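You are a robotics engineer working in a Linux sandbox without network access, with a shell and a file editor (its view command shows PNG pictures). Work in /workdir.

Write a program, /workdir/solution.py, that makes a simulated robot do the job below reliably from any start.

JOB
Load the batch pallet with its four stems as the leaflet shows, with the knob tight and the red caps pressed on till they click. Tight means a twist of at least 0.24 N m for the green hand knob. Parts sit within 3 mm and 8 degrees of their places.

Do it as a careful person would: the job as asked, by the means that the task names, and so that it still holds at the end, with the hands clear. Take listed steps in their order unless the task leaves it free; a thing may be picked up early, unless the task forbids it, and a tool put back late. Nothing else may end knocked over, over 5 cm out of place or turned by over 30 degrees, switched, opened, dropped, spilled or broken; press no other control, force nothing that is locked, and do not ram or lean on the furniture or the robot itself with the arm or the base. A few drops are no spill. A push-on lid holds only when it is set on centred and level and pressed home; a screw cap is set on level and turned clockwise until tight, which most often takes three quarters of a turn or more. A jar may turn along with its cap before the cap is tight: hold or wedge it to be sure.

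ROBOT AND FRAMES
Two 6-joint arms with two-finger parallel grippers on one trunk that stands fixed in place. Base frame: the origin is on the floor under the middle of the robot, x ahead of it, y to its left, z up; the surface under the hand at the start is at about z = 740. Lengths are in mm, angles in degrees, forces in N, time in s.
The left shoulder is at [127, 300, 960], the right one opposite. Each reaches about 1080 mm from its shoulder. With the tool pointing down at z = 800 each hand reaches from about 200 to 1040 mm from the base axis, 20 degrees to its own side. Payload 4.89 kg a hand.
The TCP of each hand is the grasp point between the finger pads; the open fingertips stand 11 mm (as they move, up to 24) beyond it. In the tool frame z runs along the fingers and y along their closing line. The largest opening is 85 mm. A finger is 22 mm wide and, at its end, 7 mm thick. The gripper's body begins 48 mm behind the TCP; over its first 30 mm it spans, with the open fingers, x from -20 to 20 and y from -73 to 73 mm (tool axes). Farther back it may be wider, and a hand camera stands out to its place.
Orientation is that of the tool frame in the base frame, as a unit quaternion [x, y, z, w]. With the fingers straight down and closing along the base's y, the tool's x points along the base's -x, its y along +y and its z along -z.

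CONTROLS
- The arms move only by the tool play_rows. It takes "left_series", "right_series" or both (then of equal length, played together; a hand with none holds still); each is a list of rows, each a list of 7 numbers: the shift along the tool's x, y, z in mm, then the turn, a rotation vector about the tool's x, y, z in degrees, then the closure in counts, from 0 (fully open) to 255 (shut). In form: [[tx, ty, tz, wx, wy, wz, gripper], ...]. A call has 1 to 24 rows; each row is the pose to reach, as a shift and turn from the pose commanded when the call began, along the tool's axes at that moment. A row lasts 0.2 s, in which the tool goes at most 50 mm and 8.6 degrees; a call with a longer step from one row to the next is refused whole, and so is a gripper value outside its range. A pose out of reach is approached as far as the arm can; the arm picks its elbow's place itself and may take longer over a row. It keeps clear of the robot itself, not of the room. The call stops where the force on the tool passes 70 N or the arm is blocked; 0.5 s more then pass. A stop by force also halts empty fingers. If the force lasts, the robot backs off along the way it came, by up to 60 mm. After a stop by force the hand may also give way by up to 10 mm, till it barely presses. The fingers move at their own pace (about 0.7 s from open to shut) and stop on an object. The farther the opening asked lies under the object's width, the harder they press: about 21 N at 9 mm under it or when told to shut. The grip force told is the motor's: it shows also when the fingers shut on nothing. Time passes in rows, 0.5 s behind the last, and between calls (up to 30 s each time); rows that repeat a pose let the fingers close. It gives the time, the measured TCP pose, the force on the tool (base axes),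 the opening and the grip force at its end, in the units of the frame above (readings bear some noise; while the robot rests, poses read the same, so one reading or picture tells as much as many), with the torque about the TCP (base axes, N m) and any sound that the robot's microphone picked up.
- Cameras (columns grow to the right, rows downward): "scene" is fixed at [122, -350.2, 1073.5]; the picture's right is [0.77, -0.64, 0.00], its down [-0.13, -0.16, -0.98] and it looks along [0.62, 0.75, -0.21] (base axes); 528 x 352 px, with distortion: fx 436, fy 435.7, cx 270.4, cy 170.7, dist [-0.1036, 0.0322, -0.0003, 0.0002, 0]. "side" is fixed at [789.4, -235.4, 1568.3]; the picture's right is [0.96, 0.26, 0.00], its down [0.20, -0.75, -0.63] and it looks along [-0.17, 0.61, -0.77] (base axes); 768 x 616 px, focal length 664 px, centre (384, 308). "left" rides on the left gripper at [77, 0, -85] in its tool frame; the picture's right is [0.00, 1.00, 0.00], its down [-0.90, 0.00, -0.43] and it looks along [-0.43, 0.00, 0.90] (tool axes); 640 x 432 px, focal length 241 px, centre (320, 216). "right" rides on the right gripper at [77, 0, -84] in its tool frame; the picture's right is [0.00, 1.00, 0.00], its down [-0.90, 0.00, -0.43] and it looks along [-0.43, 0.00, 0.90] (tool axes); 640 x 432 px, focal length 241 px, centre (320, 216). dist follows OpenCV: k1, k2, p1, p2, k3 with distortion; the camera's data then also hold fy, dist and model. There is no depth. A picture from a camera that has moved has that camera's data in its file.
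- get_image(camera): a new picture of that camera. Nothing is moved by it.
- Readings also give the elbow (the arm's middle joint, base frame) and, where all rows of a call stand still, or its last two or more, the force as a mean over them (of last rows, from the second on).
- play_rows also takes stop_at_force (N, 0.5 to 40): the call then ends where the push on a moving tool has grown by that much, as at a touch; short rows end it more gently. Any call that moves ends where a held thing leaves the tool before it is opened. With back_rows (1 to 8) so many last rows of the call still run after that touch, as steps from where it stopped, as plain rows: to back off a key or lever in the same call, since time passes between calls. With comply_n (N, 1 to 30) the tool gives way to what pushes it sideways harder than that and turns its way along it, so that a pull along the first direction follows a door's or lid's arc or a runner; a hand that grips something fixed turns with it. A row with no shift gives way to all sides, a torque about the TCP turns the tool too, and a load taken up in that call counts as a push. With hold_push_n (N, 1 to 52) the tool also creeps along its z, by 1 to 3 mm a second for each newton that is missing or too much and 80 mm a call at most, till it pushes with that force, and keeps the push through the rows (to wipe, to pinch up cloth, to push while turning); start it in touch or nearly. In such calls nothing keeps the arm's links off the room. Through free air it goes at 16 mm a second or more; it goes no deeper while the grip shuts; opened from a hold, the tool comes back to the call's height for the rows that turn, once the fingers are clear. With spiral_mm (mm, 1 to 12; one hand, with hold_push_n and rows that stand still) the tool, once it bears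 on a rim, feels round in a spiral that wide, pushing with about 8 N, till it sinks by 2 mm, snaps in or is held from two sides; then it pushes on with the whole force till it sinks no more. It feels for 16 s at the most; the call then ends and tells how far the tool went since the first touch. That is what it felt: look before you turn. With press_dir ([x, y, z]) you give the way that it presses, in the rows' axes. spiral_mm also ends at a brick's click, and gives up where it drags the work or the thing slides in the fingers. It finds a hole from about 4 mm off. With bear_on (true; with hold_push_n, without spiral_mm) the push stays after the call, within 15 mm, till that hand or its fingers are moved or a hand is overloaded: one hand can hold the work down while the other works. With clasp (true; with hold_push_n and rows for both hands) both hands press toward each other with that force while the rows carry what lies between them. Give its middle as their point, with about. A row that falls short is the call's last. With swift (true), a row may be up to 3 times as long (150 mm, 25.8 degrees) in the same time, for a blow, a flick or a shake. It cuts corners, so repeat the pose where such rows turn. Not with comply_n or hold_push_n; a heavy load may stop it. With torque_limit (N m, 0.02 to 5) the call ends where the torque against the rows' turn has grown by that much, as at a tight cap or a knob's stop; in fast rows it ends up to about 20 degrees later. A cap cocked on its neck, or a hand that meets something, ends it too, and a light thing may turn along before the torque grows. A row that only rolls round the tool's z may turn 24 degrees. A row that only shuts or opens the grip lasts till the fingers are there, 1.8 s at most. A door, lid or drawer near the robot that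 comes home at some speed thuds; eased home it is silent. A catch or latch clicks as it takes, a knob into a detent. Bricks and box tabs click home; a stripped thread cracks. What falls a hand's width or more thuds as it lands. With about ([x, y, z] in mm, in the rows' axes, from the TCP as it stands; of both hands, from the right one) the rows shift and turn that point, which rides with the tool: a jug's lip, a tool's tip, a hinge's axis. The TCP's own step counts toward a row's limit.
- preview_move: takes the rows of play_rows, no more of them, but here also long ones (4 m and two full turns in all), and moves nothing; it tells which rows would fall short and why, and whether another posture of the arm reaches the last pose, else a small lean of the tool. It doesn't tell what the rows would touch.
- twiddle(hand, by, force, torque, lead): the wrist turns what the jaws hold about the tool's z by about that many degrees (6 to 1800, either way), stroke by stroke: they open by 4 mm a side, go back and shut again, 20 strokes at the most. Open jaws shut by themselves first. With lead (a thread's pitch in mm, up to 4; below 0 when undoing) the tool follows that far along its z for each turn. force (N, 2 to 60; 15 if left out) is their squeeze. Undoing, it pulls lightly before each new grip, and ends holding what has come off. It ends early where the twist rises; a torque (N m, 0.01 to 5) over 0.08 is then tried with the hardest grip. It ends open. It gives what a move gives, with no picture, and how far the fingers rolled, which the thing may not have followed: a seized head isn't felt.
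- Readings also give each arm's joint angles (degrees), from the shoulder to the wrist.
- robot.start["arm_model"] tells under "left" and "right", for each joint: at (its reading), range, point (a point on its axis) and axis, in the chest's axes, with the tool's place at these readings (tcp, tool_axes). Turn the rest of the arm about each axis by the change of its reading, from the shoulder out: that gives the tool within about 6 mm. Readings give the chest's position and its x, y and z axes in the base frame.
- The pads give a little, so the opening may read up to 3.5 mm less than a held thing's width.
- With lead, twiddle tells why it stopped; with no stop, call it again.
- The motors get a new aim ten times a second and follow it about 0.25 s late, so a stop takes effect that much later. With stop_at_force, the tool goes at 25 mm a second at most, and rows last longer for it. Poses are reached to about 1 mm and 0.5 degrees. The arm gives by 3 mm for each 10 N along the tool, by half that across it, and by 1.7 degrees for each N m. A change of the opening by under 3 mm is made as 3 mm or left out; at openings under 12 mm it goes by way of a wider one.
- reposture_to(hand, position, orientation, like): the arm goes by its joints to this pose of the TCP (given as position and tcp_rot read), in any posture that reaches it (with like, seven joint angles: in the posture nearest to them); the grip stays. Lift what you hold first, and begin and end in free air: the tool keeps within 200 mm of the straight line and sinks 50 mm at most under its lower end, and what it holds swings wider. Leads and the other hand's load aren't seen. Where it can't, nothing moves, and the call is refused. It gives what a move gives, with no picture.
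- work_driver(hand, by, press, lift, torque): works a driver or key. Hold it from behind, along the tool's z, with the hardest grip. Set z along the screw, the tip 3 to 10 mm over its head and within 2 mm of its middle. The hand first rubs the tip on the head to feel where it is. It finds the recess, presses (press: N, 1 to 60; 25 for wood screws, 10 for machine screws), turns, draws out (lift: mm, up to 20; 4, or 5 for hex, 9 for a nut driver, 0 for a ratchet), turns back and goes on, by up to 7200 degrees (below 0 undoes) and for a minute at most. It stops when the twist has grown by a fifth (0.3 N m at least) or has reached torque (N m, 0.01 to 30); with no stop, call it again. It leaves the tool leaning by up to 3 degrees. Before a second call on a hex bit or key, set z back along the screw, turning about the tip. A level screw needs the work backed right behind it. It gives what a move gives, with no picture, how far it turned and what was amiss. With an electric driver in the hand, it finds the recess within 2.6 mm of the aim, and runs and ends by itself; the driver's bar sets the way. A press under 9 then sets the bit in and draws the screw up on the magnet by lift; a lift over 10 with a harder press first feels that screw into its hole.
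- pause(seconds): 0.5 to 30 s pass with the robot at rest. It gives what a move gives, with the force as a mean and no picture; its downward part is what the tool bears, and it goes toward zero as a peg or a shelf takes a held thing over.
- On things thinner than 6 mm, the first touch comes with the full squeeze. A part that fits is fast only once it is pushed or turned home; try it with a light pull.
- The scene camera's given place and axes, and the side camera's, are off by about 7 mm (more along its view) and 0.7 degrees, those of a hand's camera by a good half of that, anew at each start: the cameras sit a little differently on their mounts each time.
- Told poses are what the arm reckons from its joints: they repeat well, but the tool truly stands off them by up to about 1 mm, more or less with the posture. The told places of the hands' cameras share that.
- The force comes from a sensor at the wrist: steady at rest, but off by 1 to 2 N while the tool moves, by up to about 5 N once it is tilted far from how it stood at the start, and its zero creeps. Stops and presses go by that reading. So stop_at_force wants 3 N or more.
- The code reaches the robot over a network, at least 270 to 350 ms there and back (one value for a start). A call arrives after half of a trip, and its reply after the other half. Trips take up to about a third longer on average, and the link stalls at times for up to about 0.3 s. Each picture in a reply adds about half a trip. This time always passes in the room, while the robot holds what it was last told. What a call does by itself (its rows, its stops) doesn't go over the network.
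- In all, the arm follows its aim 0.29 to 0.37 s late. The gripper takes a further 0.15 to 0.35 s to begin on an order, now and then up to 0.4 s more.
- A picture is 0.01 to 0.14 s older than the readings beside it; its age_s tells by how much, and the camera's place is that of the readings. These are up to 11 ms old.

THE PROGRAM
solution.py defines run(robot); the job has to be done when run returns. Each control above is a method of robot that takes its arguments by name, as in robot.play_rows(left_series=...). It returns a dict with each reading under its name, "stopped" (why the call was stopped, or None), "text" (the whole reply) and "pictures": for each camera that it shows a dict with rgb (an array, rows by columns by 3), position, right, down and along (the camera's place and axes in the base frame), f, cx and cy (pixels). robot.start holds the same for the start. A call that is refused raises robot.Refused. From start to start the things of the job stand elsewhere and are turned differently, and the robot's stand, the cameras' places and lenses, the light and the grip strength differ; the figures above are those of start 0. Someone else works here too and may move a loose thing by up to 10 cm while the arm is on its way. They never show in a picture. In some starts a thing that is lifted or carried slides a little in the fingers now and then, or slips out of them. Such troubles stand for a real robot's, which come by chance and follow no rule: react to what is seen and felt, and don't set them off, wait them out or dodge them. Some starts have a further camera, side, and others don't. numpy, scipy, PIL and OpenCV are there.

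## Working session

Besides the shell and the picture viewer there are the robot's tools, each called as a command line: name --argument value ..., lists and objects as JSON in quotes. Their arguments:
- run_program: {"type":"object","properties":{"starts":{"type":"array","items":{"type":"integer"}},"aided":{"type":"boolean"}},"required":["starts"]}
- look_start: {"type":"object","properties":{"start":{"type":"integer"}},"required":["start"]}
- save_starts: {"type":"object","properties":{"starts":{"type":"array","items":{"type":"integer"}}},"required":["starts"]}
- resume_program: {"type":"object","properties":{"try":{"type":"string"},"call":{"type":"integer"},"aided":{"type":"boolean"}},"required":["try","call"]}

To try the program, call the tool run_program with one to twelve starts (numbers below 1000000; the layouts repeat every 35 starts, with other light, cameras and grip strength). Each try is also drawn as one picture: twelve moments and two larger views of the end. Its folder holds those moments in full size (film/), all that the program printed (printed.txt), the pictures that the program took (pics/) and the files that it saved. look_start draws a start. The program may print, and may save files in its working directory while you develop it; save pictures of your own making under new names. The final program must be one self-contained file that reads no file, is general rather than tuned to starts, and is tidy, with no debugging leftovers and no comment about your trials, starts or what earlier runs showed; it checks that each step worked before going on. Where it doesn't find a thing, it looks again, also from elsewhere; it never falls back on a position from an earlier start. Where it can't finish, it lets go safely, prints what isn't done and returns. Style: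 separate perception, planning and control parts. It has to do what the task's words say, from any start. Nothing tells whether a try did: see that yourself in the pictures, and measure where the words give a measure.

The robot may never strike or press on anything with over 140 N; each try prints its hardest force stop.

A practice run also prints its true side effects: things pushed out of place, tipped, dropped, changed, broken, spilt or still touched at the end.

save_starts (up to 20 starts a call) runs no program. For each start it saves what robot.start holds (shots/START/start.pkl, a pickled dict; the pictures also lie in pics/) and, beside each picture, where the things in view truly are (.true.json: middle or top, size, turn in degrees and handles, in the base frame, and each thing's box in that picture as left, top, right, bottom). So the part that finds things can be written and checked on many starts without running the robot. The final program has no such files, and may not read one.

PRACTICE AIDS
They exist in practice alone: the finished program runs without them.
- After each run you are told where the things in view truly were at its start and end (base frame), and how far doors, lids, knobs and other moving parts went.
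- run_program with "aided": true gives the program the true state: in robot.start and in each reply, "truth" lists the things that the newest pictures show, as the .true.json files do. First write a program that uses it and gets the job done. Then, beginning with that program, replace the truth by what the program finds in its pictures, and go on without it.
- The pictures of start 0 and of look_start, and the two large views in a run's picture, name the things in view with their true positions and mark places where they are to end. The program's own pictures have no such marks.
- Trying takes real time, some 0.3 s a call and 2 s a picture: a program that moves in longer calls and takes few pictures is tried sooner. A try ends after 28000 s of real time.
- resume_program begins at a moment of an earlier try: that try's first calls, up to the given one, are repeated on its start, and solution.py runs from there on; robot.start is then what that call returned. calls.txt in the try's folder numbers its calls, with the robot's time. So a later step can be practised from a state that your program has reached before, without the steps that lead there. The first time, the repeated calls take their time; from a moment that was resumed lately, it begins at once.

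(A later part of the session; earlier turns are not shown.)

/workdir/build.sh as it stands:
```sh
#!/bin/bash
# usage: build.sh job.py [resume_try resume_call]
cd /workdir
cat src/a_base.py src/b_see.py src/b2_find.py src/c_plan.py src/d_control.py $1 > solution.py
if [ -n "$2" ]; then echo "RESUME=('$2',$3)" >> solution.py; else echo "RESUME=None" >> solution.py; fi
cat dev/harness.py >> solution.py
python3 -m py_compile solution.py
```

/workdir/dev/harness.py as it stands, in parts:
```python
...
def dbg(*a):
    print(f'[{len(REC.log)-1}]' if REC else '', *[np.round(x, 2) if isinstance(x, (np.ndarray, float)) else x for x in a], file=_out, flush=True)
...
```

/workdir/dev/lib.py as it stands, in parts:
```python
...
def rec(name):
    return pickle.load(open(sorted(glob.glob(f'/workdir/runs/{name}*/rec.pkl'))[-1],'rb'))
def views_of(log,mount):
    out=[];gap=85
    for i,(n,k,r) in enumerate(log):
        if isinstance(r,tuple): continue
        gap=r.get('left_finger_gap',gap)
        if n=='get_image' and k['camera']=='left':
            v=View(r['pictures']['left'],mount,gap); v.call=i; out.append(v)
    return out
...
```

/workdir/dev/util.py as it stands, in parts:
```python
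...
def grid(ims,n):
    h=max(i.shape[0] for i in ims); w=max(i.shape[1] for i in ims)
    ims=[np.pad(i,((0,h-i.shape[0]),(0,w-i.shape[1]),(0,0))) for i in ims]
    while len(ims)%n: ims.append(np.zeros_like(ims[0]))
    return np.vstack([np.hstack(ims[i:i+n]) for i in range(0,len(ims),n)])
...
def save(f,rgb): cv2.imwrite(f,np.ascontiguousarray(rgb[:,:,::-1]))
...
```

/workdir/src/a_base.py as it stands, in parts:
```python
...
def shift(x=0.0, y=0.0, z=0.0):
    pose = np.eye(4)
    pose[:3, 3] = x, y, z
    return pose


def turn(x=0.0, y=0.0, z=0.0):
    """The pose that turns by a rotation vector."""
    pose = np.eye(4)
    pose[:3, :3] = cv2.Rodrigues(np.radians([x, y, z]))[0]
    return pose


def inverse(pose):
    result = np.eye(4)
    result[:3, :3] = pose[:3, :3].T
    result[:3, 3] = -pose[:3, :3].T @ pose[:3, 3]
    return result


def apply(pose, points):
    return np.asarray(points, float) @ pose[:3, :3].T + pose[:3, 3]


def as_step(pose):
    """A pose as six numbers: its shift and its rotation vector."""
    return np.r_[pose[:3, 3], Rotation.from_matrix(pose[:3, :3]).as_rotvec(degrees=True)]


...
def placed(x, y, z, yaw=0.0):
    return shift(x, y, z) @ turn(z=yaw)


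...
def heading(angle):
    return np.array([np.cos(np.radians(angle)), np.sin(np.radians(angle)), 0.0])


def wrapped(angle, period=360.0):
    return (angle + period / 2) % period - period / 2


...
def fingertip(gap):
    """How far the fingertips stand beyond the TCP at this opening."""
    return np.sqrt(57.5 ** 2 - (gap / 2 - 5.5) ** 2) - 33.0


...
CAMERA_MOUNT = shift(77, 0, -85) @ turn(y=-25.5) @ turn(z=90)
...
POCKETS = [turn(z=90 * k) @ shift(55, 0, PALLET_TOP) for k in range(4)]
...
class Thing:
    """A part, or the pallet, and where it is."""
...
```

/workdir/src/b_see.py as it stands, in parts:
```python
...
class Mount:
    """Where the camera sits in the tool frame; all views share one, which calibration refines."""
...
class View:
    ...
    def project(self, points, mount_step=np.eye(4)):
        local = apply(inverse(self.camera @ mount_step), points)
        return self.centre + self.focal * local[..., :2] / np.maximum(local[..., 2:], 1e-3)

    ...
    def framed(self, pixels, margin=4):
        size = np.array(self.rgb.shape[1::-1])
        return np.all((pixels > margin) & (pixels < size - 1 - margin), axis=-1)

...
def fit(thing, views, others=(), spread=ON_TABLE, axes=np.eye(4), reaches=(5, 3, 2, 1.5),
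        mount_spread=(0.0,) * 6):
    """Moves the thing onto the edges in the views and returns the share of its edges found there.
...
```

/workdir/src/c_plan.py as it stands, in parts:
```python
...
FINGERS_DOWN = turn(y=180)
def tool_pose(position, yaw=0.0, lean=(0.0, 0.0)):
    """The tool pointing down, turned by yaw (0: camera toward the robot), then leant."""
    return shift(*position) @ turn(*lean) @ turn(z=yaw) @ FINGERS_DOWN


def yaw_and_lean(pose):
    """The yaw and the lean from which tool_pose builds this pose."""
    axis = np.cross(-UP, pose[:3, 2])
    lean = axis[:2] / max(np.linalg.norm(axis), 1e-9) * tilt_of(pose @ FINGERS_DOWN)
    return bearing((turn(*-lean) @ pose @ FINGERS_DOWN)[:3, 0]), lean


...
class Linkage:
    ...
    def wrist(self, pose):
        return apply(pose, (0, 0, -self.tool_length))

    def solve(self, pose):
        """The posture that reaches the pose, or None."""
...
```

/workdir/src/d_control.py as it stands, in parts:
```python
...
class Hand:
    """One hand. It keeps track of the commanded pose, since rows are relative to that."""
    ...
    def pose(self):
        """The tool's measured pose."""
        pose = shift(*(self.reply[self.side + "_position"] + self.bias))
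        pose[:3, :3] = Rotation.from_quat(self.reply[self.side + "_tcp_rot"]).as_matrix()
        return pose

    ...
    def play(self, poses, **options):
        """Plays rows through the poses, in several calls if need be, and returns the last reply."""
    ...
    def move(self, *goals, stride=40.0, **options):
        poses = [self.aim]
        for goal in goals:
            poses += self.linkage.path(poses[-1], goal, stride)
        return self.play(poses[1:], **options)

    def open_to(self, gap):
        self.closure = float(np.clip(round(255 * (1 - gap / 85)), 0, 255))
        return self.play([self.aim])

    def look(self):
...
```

View /workdir/dev/a.png

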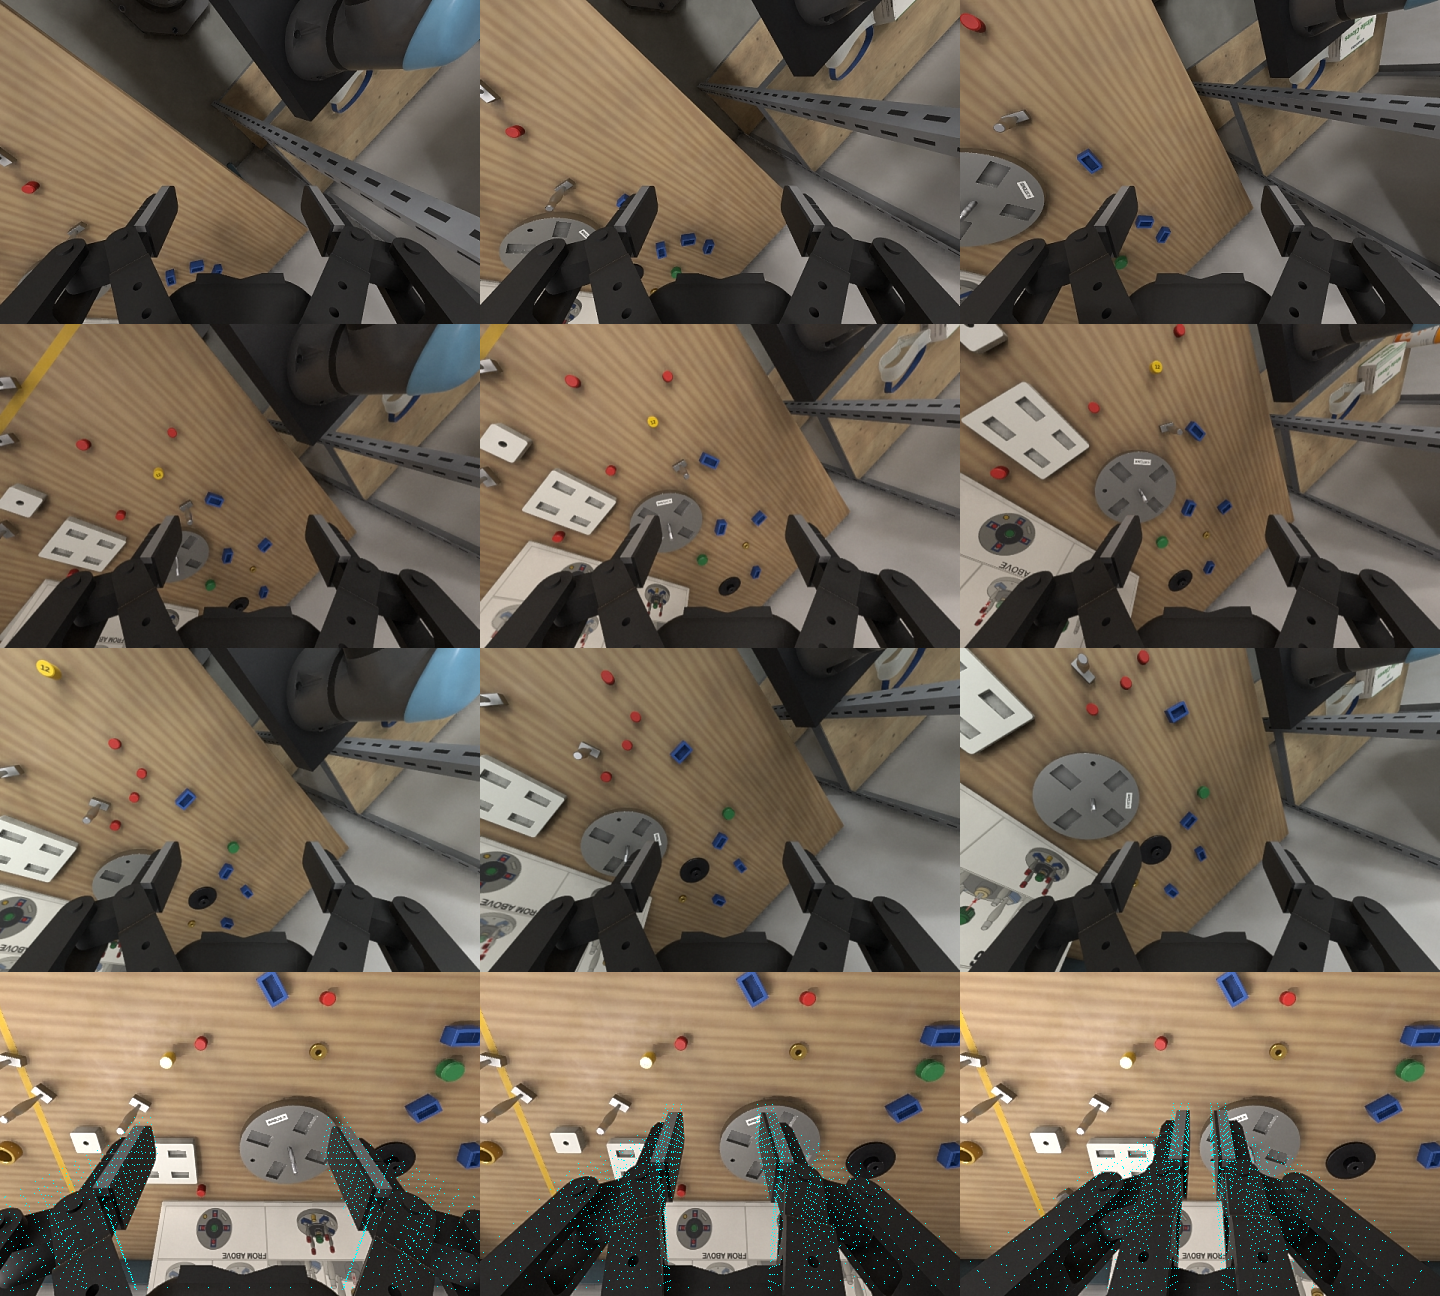

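```bash
cd /workdir; python3 - <<'E'
exec(open('/workdir/dev/lib.py').read())
ims=[]
for s in (4,0,10,32,20,12):
    V=views_of(rec(f'*_start{s}'),Mount())[:3]
    xs=np.arange(-20,420,2.);ys=np.arange(480,800,2.);zs=np.arange(640,960,4.)
    P=np.stack(np.meshgrid(xs,ys,zs,indexing='ij'),-1)
    prof=[];oks=[]
    for v in V:
        uv=v.project(P).astype(np.float32); ok=v.framed(uv)
        g=np.log(v.opponent[...,0]+10)
        p=cv2.remap(g,uv.reshape(-1,len(zs),2)[:32000],None,cv2.INTER_LINEAR) if 0 else np.stack([cv2.remap(g,uv[:,:,k],None,cv2.INTER_LINEAR) for k in range(len(zs))],-1)
        p=(p[...,4:-4]-(p[...,:-8]+p[...,8:])/2)*(ok[...,:-8]&ok[...,8:])
        prof.append(np.clip(p,-.5,.5))
    c=np.min([(prof[a]*prof[b]).mean(-1) for a,b in ((0,1),(1,2),(0,2))],0)
    i,j=np.unravel_index(c.argmax(),c.shape); m=np.argwhere(c>c.max()*.5)
    print(s,xs[i],ys[j],c.max(),'x',xs[m[:,0]].min(),xs[m[:,0]].max(),'y',ys[m[:,1]].min(),ys[m[:,1]].max())
    ims.append(cv2.resize(np.dstack([(255*np.clip(c/c.max(),0,1))[::-1,::-1].astype(np.uint8)]*3),None,fx=2,fy=2,interpolation=cv2.INTER_NEAREST))
save('dev/a.png',grid(ims,3))
E
```

```text
4 230.0 544.0 0.2125063 x 224.0 248.0 y 540.0 570.0
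0 178.0 602.0 0.20569609 x 174.0 200.0 y 594.0 626.0
10 30.0 696.0 0.18634215 x 20.0 54.0 y 690.0 724.0
32 286.0 598.0 0.17523715 x 282.0 288.0 y 594.0 606.0
20 52.0 622.0 0.15875295 x 24.0 60.0 y 596.0 630.0
12 130.0 600.0 0.1341521 x 122.0 152.0 y 594.0 626.0
```

View /workdir/dev/a.png

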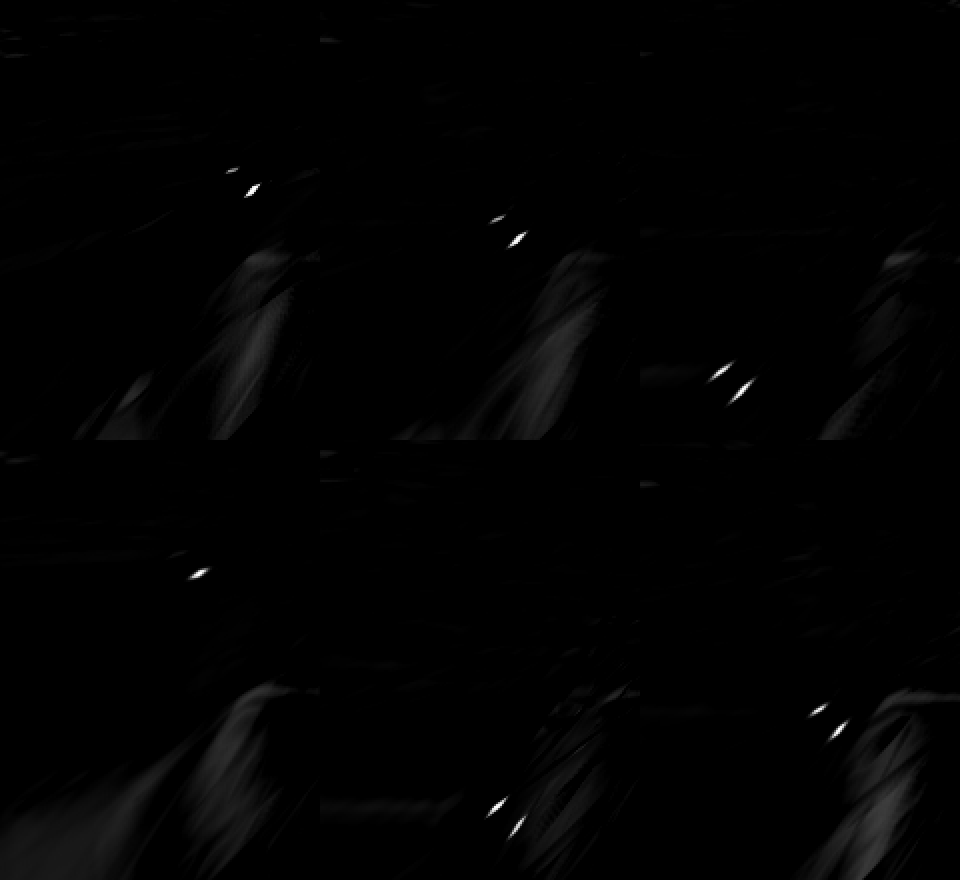

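```bash
cd /workdir; cat > dev/j_post2.py <<'E'

def run(robot):
    L=Hand(robot,'left'); K=L.linkage
    def pose_at(sw,rad,z,lean):
        R=turn(z=sw)@tool_pose((0,0,z),0,(lean,0))
        w=K.base+rad*heading(sw)+K.wrist_aside*heading(sw+90)
        return shift(*(w[:2]-K.wrist(R)[:2]))@R
    for rad,z,lean in ((380,900,0),(500,850,0),(600,850,55),(720,850,0),(860,900,0)):
        L.move(pose_at(12,rad,z+60,lean)); 
        for sw in np.arange(16,32,.6):
            g=pose_at(sw,rad,z,lean); r=L.move(g)
            t=[l for l in r['text'].split('\n') if 'lean' in l]
            if t or r['stopped']:
                p=K.solve(g); dbg(rad,z,lean,'swing',float(sw),r['left_joint angles'][0],r['left_elbow'],p.limbs[1][1],t,r['stopped']); break
        L.move(pose_at(12,rad,z+60,lean))
E
./build.sh dev/j_post2.py
```

```text
(no output)
```

run_program --starts '[4]'

```text
start 4: the program ran to its end; ended at 128 s after 98 calls; force stops 0; side effects: none; picture: runs/007_start4/film.png
truly, at the start (base frame, mm): round batch pallet middle [823.0, 373.0, 780.0], turned -73.0 degrees; blue stem nest middle [753.0, 594.0, 751.0], turned -135.0 degrees; blasted stem middle [593.0, 153.0, 780.0], turned -110.0 degrees; blue stem nest middle [663.0, 432.0, 751.0], turned 84.0 degrees; blasted stem middle [685.0, 311.0, 780.0], turned -15.0 degrees; blue stem nest middle [689.0, 727.0, 751.0], turned -155.0 degrees; blasted stem middle [1001.0, 26.0, 780.0], turned 137.0 degrees; blue stem nest middle [691.0, 643.0, 751.0], turned -57.0 degrees; blasted stem middle [760.0, 192.0, 780.0], turned -59.0 degrees; black clamp disc middle [873.0, 570.0, 750.0], turned -29.0 degrees; thick brass washer middle [913.0, 691.0, 744.0], turned 86.0 degrees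; yellow batch peg middle [906.0, 50.0, 758.0], turned 78.0 degrees; red masking cap middle [699.0, 164.0, 748.0], turned -7.0 degrees; red masking cap middle [793.0, -16.0, 748.0], turned -89.0 degrees; red masking cap middle [705.0, 45.0, 748.0], turned 166.0 degrees; red masking cap middle [627.0, 207.0, 748.0], turned 154.0 degrees
truly, at the end (base frame, mm): round batch pallet middle [823.0, 373.0, 780.0], turned -73.0 degrees; blue stem nest middle [753.0, 594.0, 751.0], turned -135.0 degrees; blasted stem middle [593.0, 153.0, 780.0], turned -110.0 degrees; blue stem nest middle [663.0, 432.0, 751.0], turned 84.0 degrees; blasted stem middle [685.0, 311.0, 780.0], turned -15.0 degrees; blue stem nest middle [689.0, 727.0, 751.0], turned -155.0 degrees; blasted stem middle [1001.0, 26.0, 780.0], turned 137.0 degrees; blue stem nest middle [691.0, 643.0, 751.0], turned -57.0 degrees; blasted stem middle [760.0, 192.0, 780.0], turned -59.0 degrees; black clamp disc middle [873.0, 570.0, 750.0], turned -29.0 degrees; thick brass washer middle [913.0, 691.0, 744.0], turned 86.0 degrees; yellow batch peg middle [906.0, 50.0, 758.0], turned 78.0 degrees; red masking cap middle [699.0, 164.0, 748.0], turned -7.0 degrees; red masking cap middle [793.0, -16.0, 748.0], turned -89.0 degrees; red masking cap middle [705.0, 45.0, 748.0], turned 166.0 degrees; red masking cap middle [627.0, 207.0, 748.0], turned 154.0 degrees
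```

```bash
cd /workdir; cat runs/007_start4/log.txt
```

```text
[6] 380 900 0 swing 18.4 -18.2 [35.9, 405.1, 1384.0] [ 328.    501.73 1142.06] ['the left forearm leant on something, up to 25 N'] None
[25] 500 850 0 swing 25.6 -25.5 [173.0, 465.9, 1366.9] [ 423.86  586.51 1092.06] ['the left forearm leant on something, up to 17 N'] None
[45] 600 850 55 swing 26.2 -25.9 [296.1, 527.0, 1297.1] [511.82 634.46 988.84] ['the left forearm leant on something, up to 37 N'] None
[68] 720 850 0 swing 28.0 -27.8 [308.8, 543.0, 1281.8] [ 610.82  704.88 1092.06] ['the left forearm leant on something, up to 27 N'] None
[98] cpu 0.34
```

```bash
cd /workdir; cat > dev/j_mech.py <<'E'

KIND={'pallet':'pallet','nest':'nest','stem':'stem','disc':'disc','washer':'washer','peg':'peg','cap':'cap'}
def truth_things(tr):
    return [Thing(KIND[t['name'].split()[-1]],placed(*t['centre'][:2],740,t['yaw'])) for t in tr if t['name'].split()[-1] in KIND]
def extra(r):
    return [l for l in r['text'].split('\n') if not l.startswith(('left_','right_','chest','clock','left joints allow','stops so'))]
def viewpoint(point,yaw,height,angle=12,lean=(0,0)):
    R=tool_pose((0,0,0),yaw,lean)
    return shift(*(point-apply(R,(77-height*np.tan(np.radians(angle)),0,height-85))))@R
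GRIP={'nest':(24,10.5),'stem':(12,66.5),'disc':(30,8),'washer':(24,1.5),'knob':(32,8),'cap':(17,4),'peg':(18,19)}
def run(robot):
    R=Hand(robot,'right'); L=Hand(robot,'left')
    R.move(tool_pose((430,-400,1100)))
    things=truth_things(robot.start['truth'])
    pal=[t for t in things if t.kind=='pallet'][0]
    c=apply(pal.pose,(0,0,22)); V=[]
    for yaw,lean in ((-80,(0,0)),(0,(0,-25)),(0,(0,0)),(80,(0,0))):
        L.move(viewpoint(c,yaw,205,18,lean)); V.append(L.look())
    s=fit(pal,V,spread=(5,5,1.5,0,0,10),reaches=(9,7,5,3,2,1.5),mount_spread=(4,4,4,1,1,1))
    dbg('calib',s,as_step(inverse(CAMERA_MOUNT)@L.mount.pose),pal.pose[:3,3],pal.yaw)
    Z=pal.pose[2,3]
    for t in things: t.pose[2,3]=Z
    def up(z=900):
        p=L.aim.copy(); p[2,3]=z; L.move(p)
    def pick(t,yaw):
        w,tipz=GRIP[t.kind]
        L.closure=0
        vp=viewpoint(t.middle,yaw,165 if t.kind=='stem' else 150,22)
        p=vp.copy(); p[2,3]=900; L.move(p,vp); v=L.look()
        s=fit(t,[v],things,reaches=(7,5,3,2,1.5)); dbg('see',t.kind,s,t.pose[:3,3],t.yaw)
        if t.kind=='nest': yaw=t.yaw+180*round((yaw-t.yaw)/180)
        g=tool_pose((*t.pose[:2,3],Z+tipz+fingertip(w)),yaw)
        L.open_to(w+18)
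        L.move(shift(z=vp[2,3]-g[2,3])@g,g,stride=20)
        r=L.open_to(0); dbg('grip',L.gap,r['left_gripper_force'],L.force,extra(r))
        v=L.look(); held=inverse(v.tool)@t.pose
        dbg('held',as_step(held@FINGERS_DOWN)); held[1,3]=0
        inhand(t,held,v)
        up(); return held
    def inhand(t,held,v):
        u=Thing(t.kind,v.tool@held); s=fit(u,[v],spread=(3,1,3,3,8,3 if t.kind in('nest','stem') else 0),axes=v.tool)
        dbg('inhand',s,as_step(inverse(v.tool)@u.pose@inverse(held)))
    def insert(t,held,rel,push,spiral=4,above=25,**kw):
        yaw=yaw_and_lean(pal.pose@rel@inverse(held))[0]
        if abs(wrapped(yaw-10))>90: rel=rel@turn(z=180)
        g=pal.pose@rel@inverse(held)
        p=g.copy(); p[2,3]=max(900,g[2,3]+70); up(p[2,3]); L.move(p,shift(z=above)@g)
        v=L.look(); t.pose=v.tool@held; old=pal.pose
        s=fit(pal,[v],things,spread=(2,2,.3,0,0,3)); dbg('pallet',s,as_step(inverse(old)@pal.pose))
        inhand(t,held,v)
        g=pal.pose@rel@inverse(held)
        L.move(shift(z=2.5)@g,stride=10)
        t0=L.reply['clock']
        r=L.play([L.aim]*4,hold_push_n=push,spiral_mm=spiral)
        dbg('insert',r['clock']-t0,'sunk',(L.pose-g)[:3,3],L.force,r['left_ft_torque'],L.gap,extra(r))
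        t.pose=L.pose@held
    def release(t):
        L.open_to(GRIP[t.kind][0]+12); p=shift(z=45)@L.aim; L.move(p); L.closure=0; L.play([L.aim]); v=L.look()
        s=fit(t,[v],things,spread=(2,2,3,3,3,3)); dbg('after',s,as_step(inverse(pal.pose)@t.pose)); up()
    for k,t in enumerate([t for t in things if t.kind=='nest']):
        held=pick(t,10+wrapped(t.yaw-10,180)); insert(t,held,POCKETS[k],10); release(t)
    for k,t in enumerate([t for t in things if t.kind=='stem']):
        held=pick(t,10+wrapped(t.yaw-10,180)); insert(t,held,POCKETS[k]@shift(z=15),8); release(t)
    MORE(locals())
def MORE(l): pass
E
./build.sh dev/j_mech.py
```

```text
(no output)
```

run_program --starts '[24]' --aided true

```text
start 24: the program ran to its end; ended at 343 s after 145 calls; force stops 0; side effects: none; picture: runs/008_start24/film.png
truly, at the start (base frame, mm): round batch pallet middle [547.0, 413.0, 780.0], turned 31.0 degrees; blue stem nest middle [599.0, 721.0, 751.0], turned 142.0 degrees; blasted stem middle [779.0, 242.0, 780.0], turned 126.0 degrees; blue stem nest middle [578.0, 604.0, 751.0], turned 75.0 degrees; blasted stem middle [767.0, 314.0, 780.0], turned -126.0 degrees; blue stem nest middle [660.0, 803.0, 751.0], turned -37.0 degrees; blasted stem middle [566.0, 250.0, 780.0], turned 164.0 degrees; blue stem nest middle [518.0, 640.0, 751.0], turned 54.0 degrees; blasted stem middle [751.0, 52.0, 780.0], turned 72.0 degrees; black clamp disc middle [710.0, 603.0, 750.0], turned -77.0 degrees; thick brass washer middle [734.0, 691.0, 744.0], turned -160.0 degrees; yellow batch peg middle [512.0, 224.0, 758.0], turned 93.0 degrees; red masking cap middle [690.0, 359.0, 748.0], turned -152.0 degrees; red masking cap middle [484.0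, 183.0, 748.0], turned -58.0 degrees; red masking cap middle [795.0, 167.0, 748.0], turned 94.0 degrees; red masking cap middle [588.0, 108.0, 748.0], turned 95.0 degrees
truly, at the end (base frame, mm): round batch pallet middle [547.0, 413.0, 780.0], turned 31.0 degrees; blue stem nest middle [595.0, 442.0, 768.0], turned -149.0 degrees; blasted stem middle [632.0, 464.0, 766.0], turned 31.0 degrees; blue stem nest middle [519.0, 460.0, 765.0], turned -58.0 degrees; blasted stem middle [519.0, 460.0, 806.0], turned 122.0 degrees; blue stem nest middle [500.0, 384.0, 765.0], turned 32.0 degrees; blasted stem middle [500.0, 384.0, 806.0], turned -148.0 degrees; blue stem nest middle [576.0, 366.0, 765.0], turned -59.0 degrees; blasted stem middle [576.0, 366.0, 806.0], turned -59.0 degrees; black clamp disc middle [710.0, 603.0, 750.0], turned -77.0 degrees; thick brass washer middle [734.0, 691.0, 744.0], turned -160.0 degrees; yellow batch peg middle [512.0, 224.0, 758.0], turned 93.0 degrees; red masking cap middle [690.0, 359.0, 748.0], turned -152.0 degrees; red masking cap middle [484.0, 183.0, 748.0], turned -58.0 degrees; red masking cap middle [795.0, 167.0, 748.0], turned 94.0 degrees; red masking cap middle [588.0, 108.0, 748.0], turned 95.0 degrees
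```

```bash
cd /workdir; cat runs/008_start24/log.txt
```

```text
[9] calib 0.92 [-0.11 -1.87 -5.23  0.3   0.33 -0.28] [547.37 413.19 740.5 ] 31.68
[11] see nest 1.0 [599.14 721.57 740.5 ] 141.61
[14] grip 23.9 41.7 [ 0.1 -0.3  0.5] []
[15] held [ 5.700e-01 -3.200e-01  3.463e+01  1.600e-01  7.000e-02  1.799e+02]
[15] inhand 0.97 [-0.43 -0.39 -0.31 -0.38  0.21  0.24]
[19] pallet 0.95 [-0.12 -0.27  0.08  0.    0.    0.02]
[19] inhand 0.98 [-0.43 -0.29  0.19 -0.32 -0.31 -0.4 ]
[21] insert 18.4 sunk [-0.19  0.58 -8.36] [-11.1  -2.4   8.4] [0.09, 0.26, 0.53] 23.9 ['the left tool went since the first touch: [-0.3, 0.7, 0.1]']
[25] after 0.99 [ 5.5000e+01 -1.8000e-01  1.4180e+01  1.8000e-01 -6.0000e-02  1.7934e+02]
[28] see nest 1.0 [578.29 604.21 740.5 ] 74.67
[31] grip 23.9 41.8 [0.5 0.2 0.4] []
[32] held [ 0.64 -0.2  35.15  0.08  0.04 -0.04]
[32] inhand 0.92 [ 0.23 -0.23  0.12  0.04 -0.74 -0.07]
[36] pallet 0.93 [ 0.41  0.13  0.08  0.    0.   -0.07]
[36] inhand 0.9 [-0.25 -0.34 -0.37 -0.09  0.58  0.05]
[38] insert 6.7 sunk [-0.2  -0.61 -8.1 ] [0.9 1.3 1.5] [-0.01, -0.01, -0.01] 23.9 ['the left tool went since the first touch: [-0.5, -1.1, 0.4]', 'stopped in row 4 (left hand): it sank and bears again, or is held from two sides; the commanded pose is now the measured one']
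[42] after 0.97 [ -0.15  55.73  15.06   2.01   0.3  -89.78]
[45] see nest 1.0 [659.87 803.51 740.5 ] -36.57
[48] grip 23.9 41.7 [0.1 0.3 1.1] []
[49] held [-0.88 -0.13 34.5   0.07 -0.07 -0.09]
[49] inhand 0.94 [ 0.36  0.04  0.16  0.87 -0.43  0.05]
[53] pallet 0.95 [-0.1   0.21 -0.02  0.    0.    0.04]
[53] inhand 0.96 [ 0.33 -0.2   0.31  0.2  -0.49 -0.43]
[55] insert 7.6 sunk [ 0.02 -0.14 -8.03] [1.3 1.  1.4] [-0.03, 0.04, -0.02] 23.9 ['the left tool went since the first touch: [-0.8, -0.5, 0.2]', 'stopped in row 4 (left hand): it sank and bears again, or is held from two sides; the commanded pose is now the measured one']
[59] after 1.0 [-5.529e+01 -4.100e-01  1.382e+01 -2.700e-01 -7.100e-01  4.000e-02]
[62] see nest 1.0 [518.7  640.66 740.5 ] 53.91
[65] grip 23.9 41.5 [0.3 0.5 0.9] []
[66] held [ 0.29  0.17 34.71 -0.04 -0.06  0.05]
[66] inhand 0.99 [-0.1  -0.39  0.23 -0.35 -0.43 -0.7 ]
[70] pallet 0.9 [-0.31 -0.02 -0.02  0.    0.   -0.06]
[70] inhand 0.92 [-0.57 -0.27 -0.07  0.    0.6  -0.41]
[72] insert 8.0 sunk [-0.84  0.24 -7.97] [0.8 0.7 0.6] [-0.03, 0.03, 0.0] 23.9 ['the left tool went since the first touch: [-0.9, 0.0, 0.3]', 'stopped in row 4 (left hand): it sank and bears again, or is held from two sides; the commanded pose is now the measured one']
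[76] after 1.0 [-1.000e-02 -5.388e+01  1.493e+01  1.980e+00  1.000e-01 -8.991e+01]
[79] see stem 0.88 [778.92 242.3  740.5 ] 125.57
[82] grip 12.2 42.0 [-0.1  0.5  0.8] []
[83] held [-3.2000e-01 -5.0000e-02  9.0900e+01  3.4000e-01 -3.0000e-02 -1.7961e+02]
[83] inhand 0.92 [-0.04 -0.27 -0.02 -0.17  0.29  0.65]
[87] pallet 0.98 [-0.01 -0.32 -0.04  0.    0.   -0.01]
[87] inhand 0.94 [ 0.51 -0.14 -0.71 -0.09  0.16 -0.55]
[89] insert 17.8 sunk [ 2.22 -3.36 -4.81] [2.2 4.  9.2] [0.06, 0.01, -0.02] 12.2 ['the left tool went since the first touch: [1.9, -3.6, -2.9]']
[93] after 0.45 [  56.34   -5.63   33.18   -0.24   -5.89 -179.  ]
[96] see stem 0.84 [767.14 313.64 740.5 ] -125.27
[99] grip 12.2 41.8 [0.  0.5 0.7] []
[100] held [-9.0000e-02 -8.7000e-01  9.0710e+01 -3.3000e-01 -4.3000e-01  1.7928e+02]
[100] inhand 0.82 [-0.69 -0.51  0.04  0.25  0.64 -0.33]
[104] pallet 0.96 [ 0.44  0.46  0.04  0.    0.   -0.03]
[104] inhand 0.95 [-0.56 -0.4   0.02  0.4   0.1   0.2 ]
[106] insert 18.6 sunk [  0.04   0.57 -14.06] [-0.5 -0.3  6.2] [-0.07, 0.0, 0.0] 12.2 ['the left tool went since the first touch: [-0.2, 0.0, -2.6]']
[110] after 0.91 [-0.22 54.59 24.49  0.22 -0.22 89.32]
[113] see stem 0.91 [566.44 250.04 740.5 ] 163.36
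[116] grip 12.2 41.2 [0.1 0.4 0.5] []
[117] held [-3.2000e-01 -5.3000e-01  9.0480e+01  2.5000e-01 -1.2000e-01 -1.7964e+02]
[117] inhand 0.94 [-0.47 -0.06  0.48  0.17  0.43 -0.53]
[121] pallet 0.97 [-0.28 -0.   -0.06  0.    0.    0.  ]
[121] inhand 0.93 [ 0.05 -0.08 -0.26  0.07  0.43 -1.31]
[123] insert 18.6 sunk [  0.34   0.9  -13.74] [-2.1 -1.2 10.5] [0.04, 0.01, -0.01] 12.2 ['the left tool went since the first touch: [-0.4, 0.5, -2.4]']
[127] after 0.85 [-5.5150e+01  2.4000e-01  2.4460e+01  1.4400e+00 -3.0000e-02  1.7995e+02]
[130] see stem 0.83 [751.68  52.65 740.5 ] 71.87
[133] grip 11.8 41.6 [0.1 0.3 0.7] []
[134] held [ 0.59  0.82 91.62 -0.24  0.1   0.32]
[134] inhand 0.91 [-0.08 -0.44 -0.48 -1.15  0.26 -1.61]
[138] pallet 0.92 [-0.34  0.02  0.05  0.    0.    0.15]
[138] inhand 0.98 [-0.25 -0.2  -0.2  -0.68  0.18 -0.43]
[140] insert 18.8 sunk [ -0.65   0.64 -13.02] [ 0.  -1.   7.7] [-0.01, 0.08, -0.01] 12.2 ['the left tool went since the first touch: [-0.9, 1.2, -1.5]']
[144] after 0.92 [-1.300e-01 -5.487e+01  2.539e+01 -2.000e-02  8.000e-02 -9.118e+01]
[145] cpu 2.79
```

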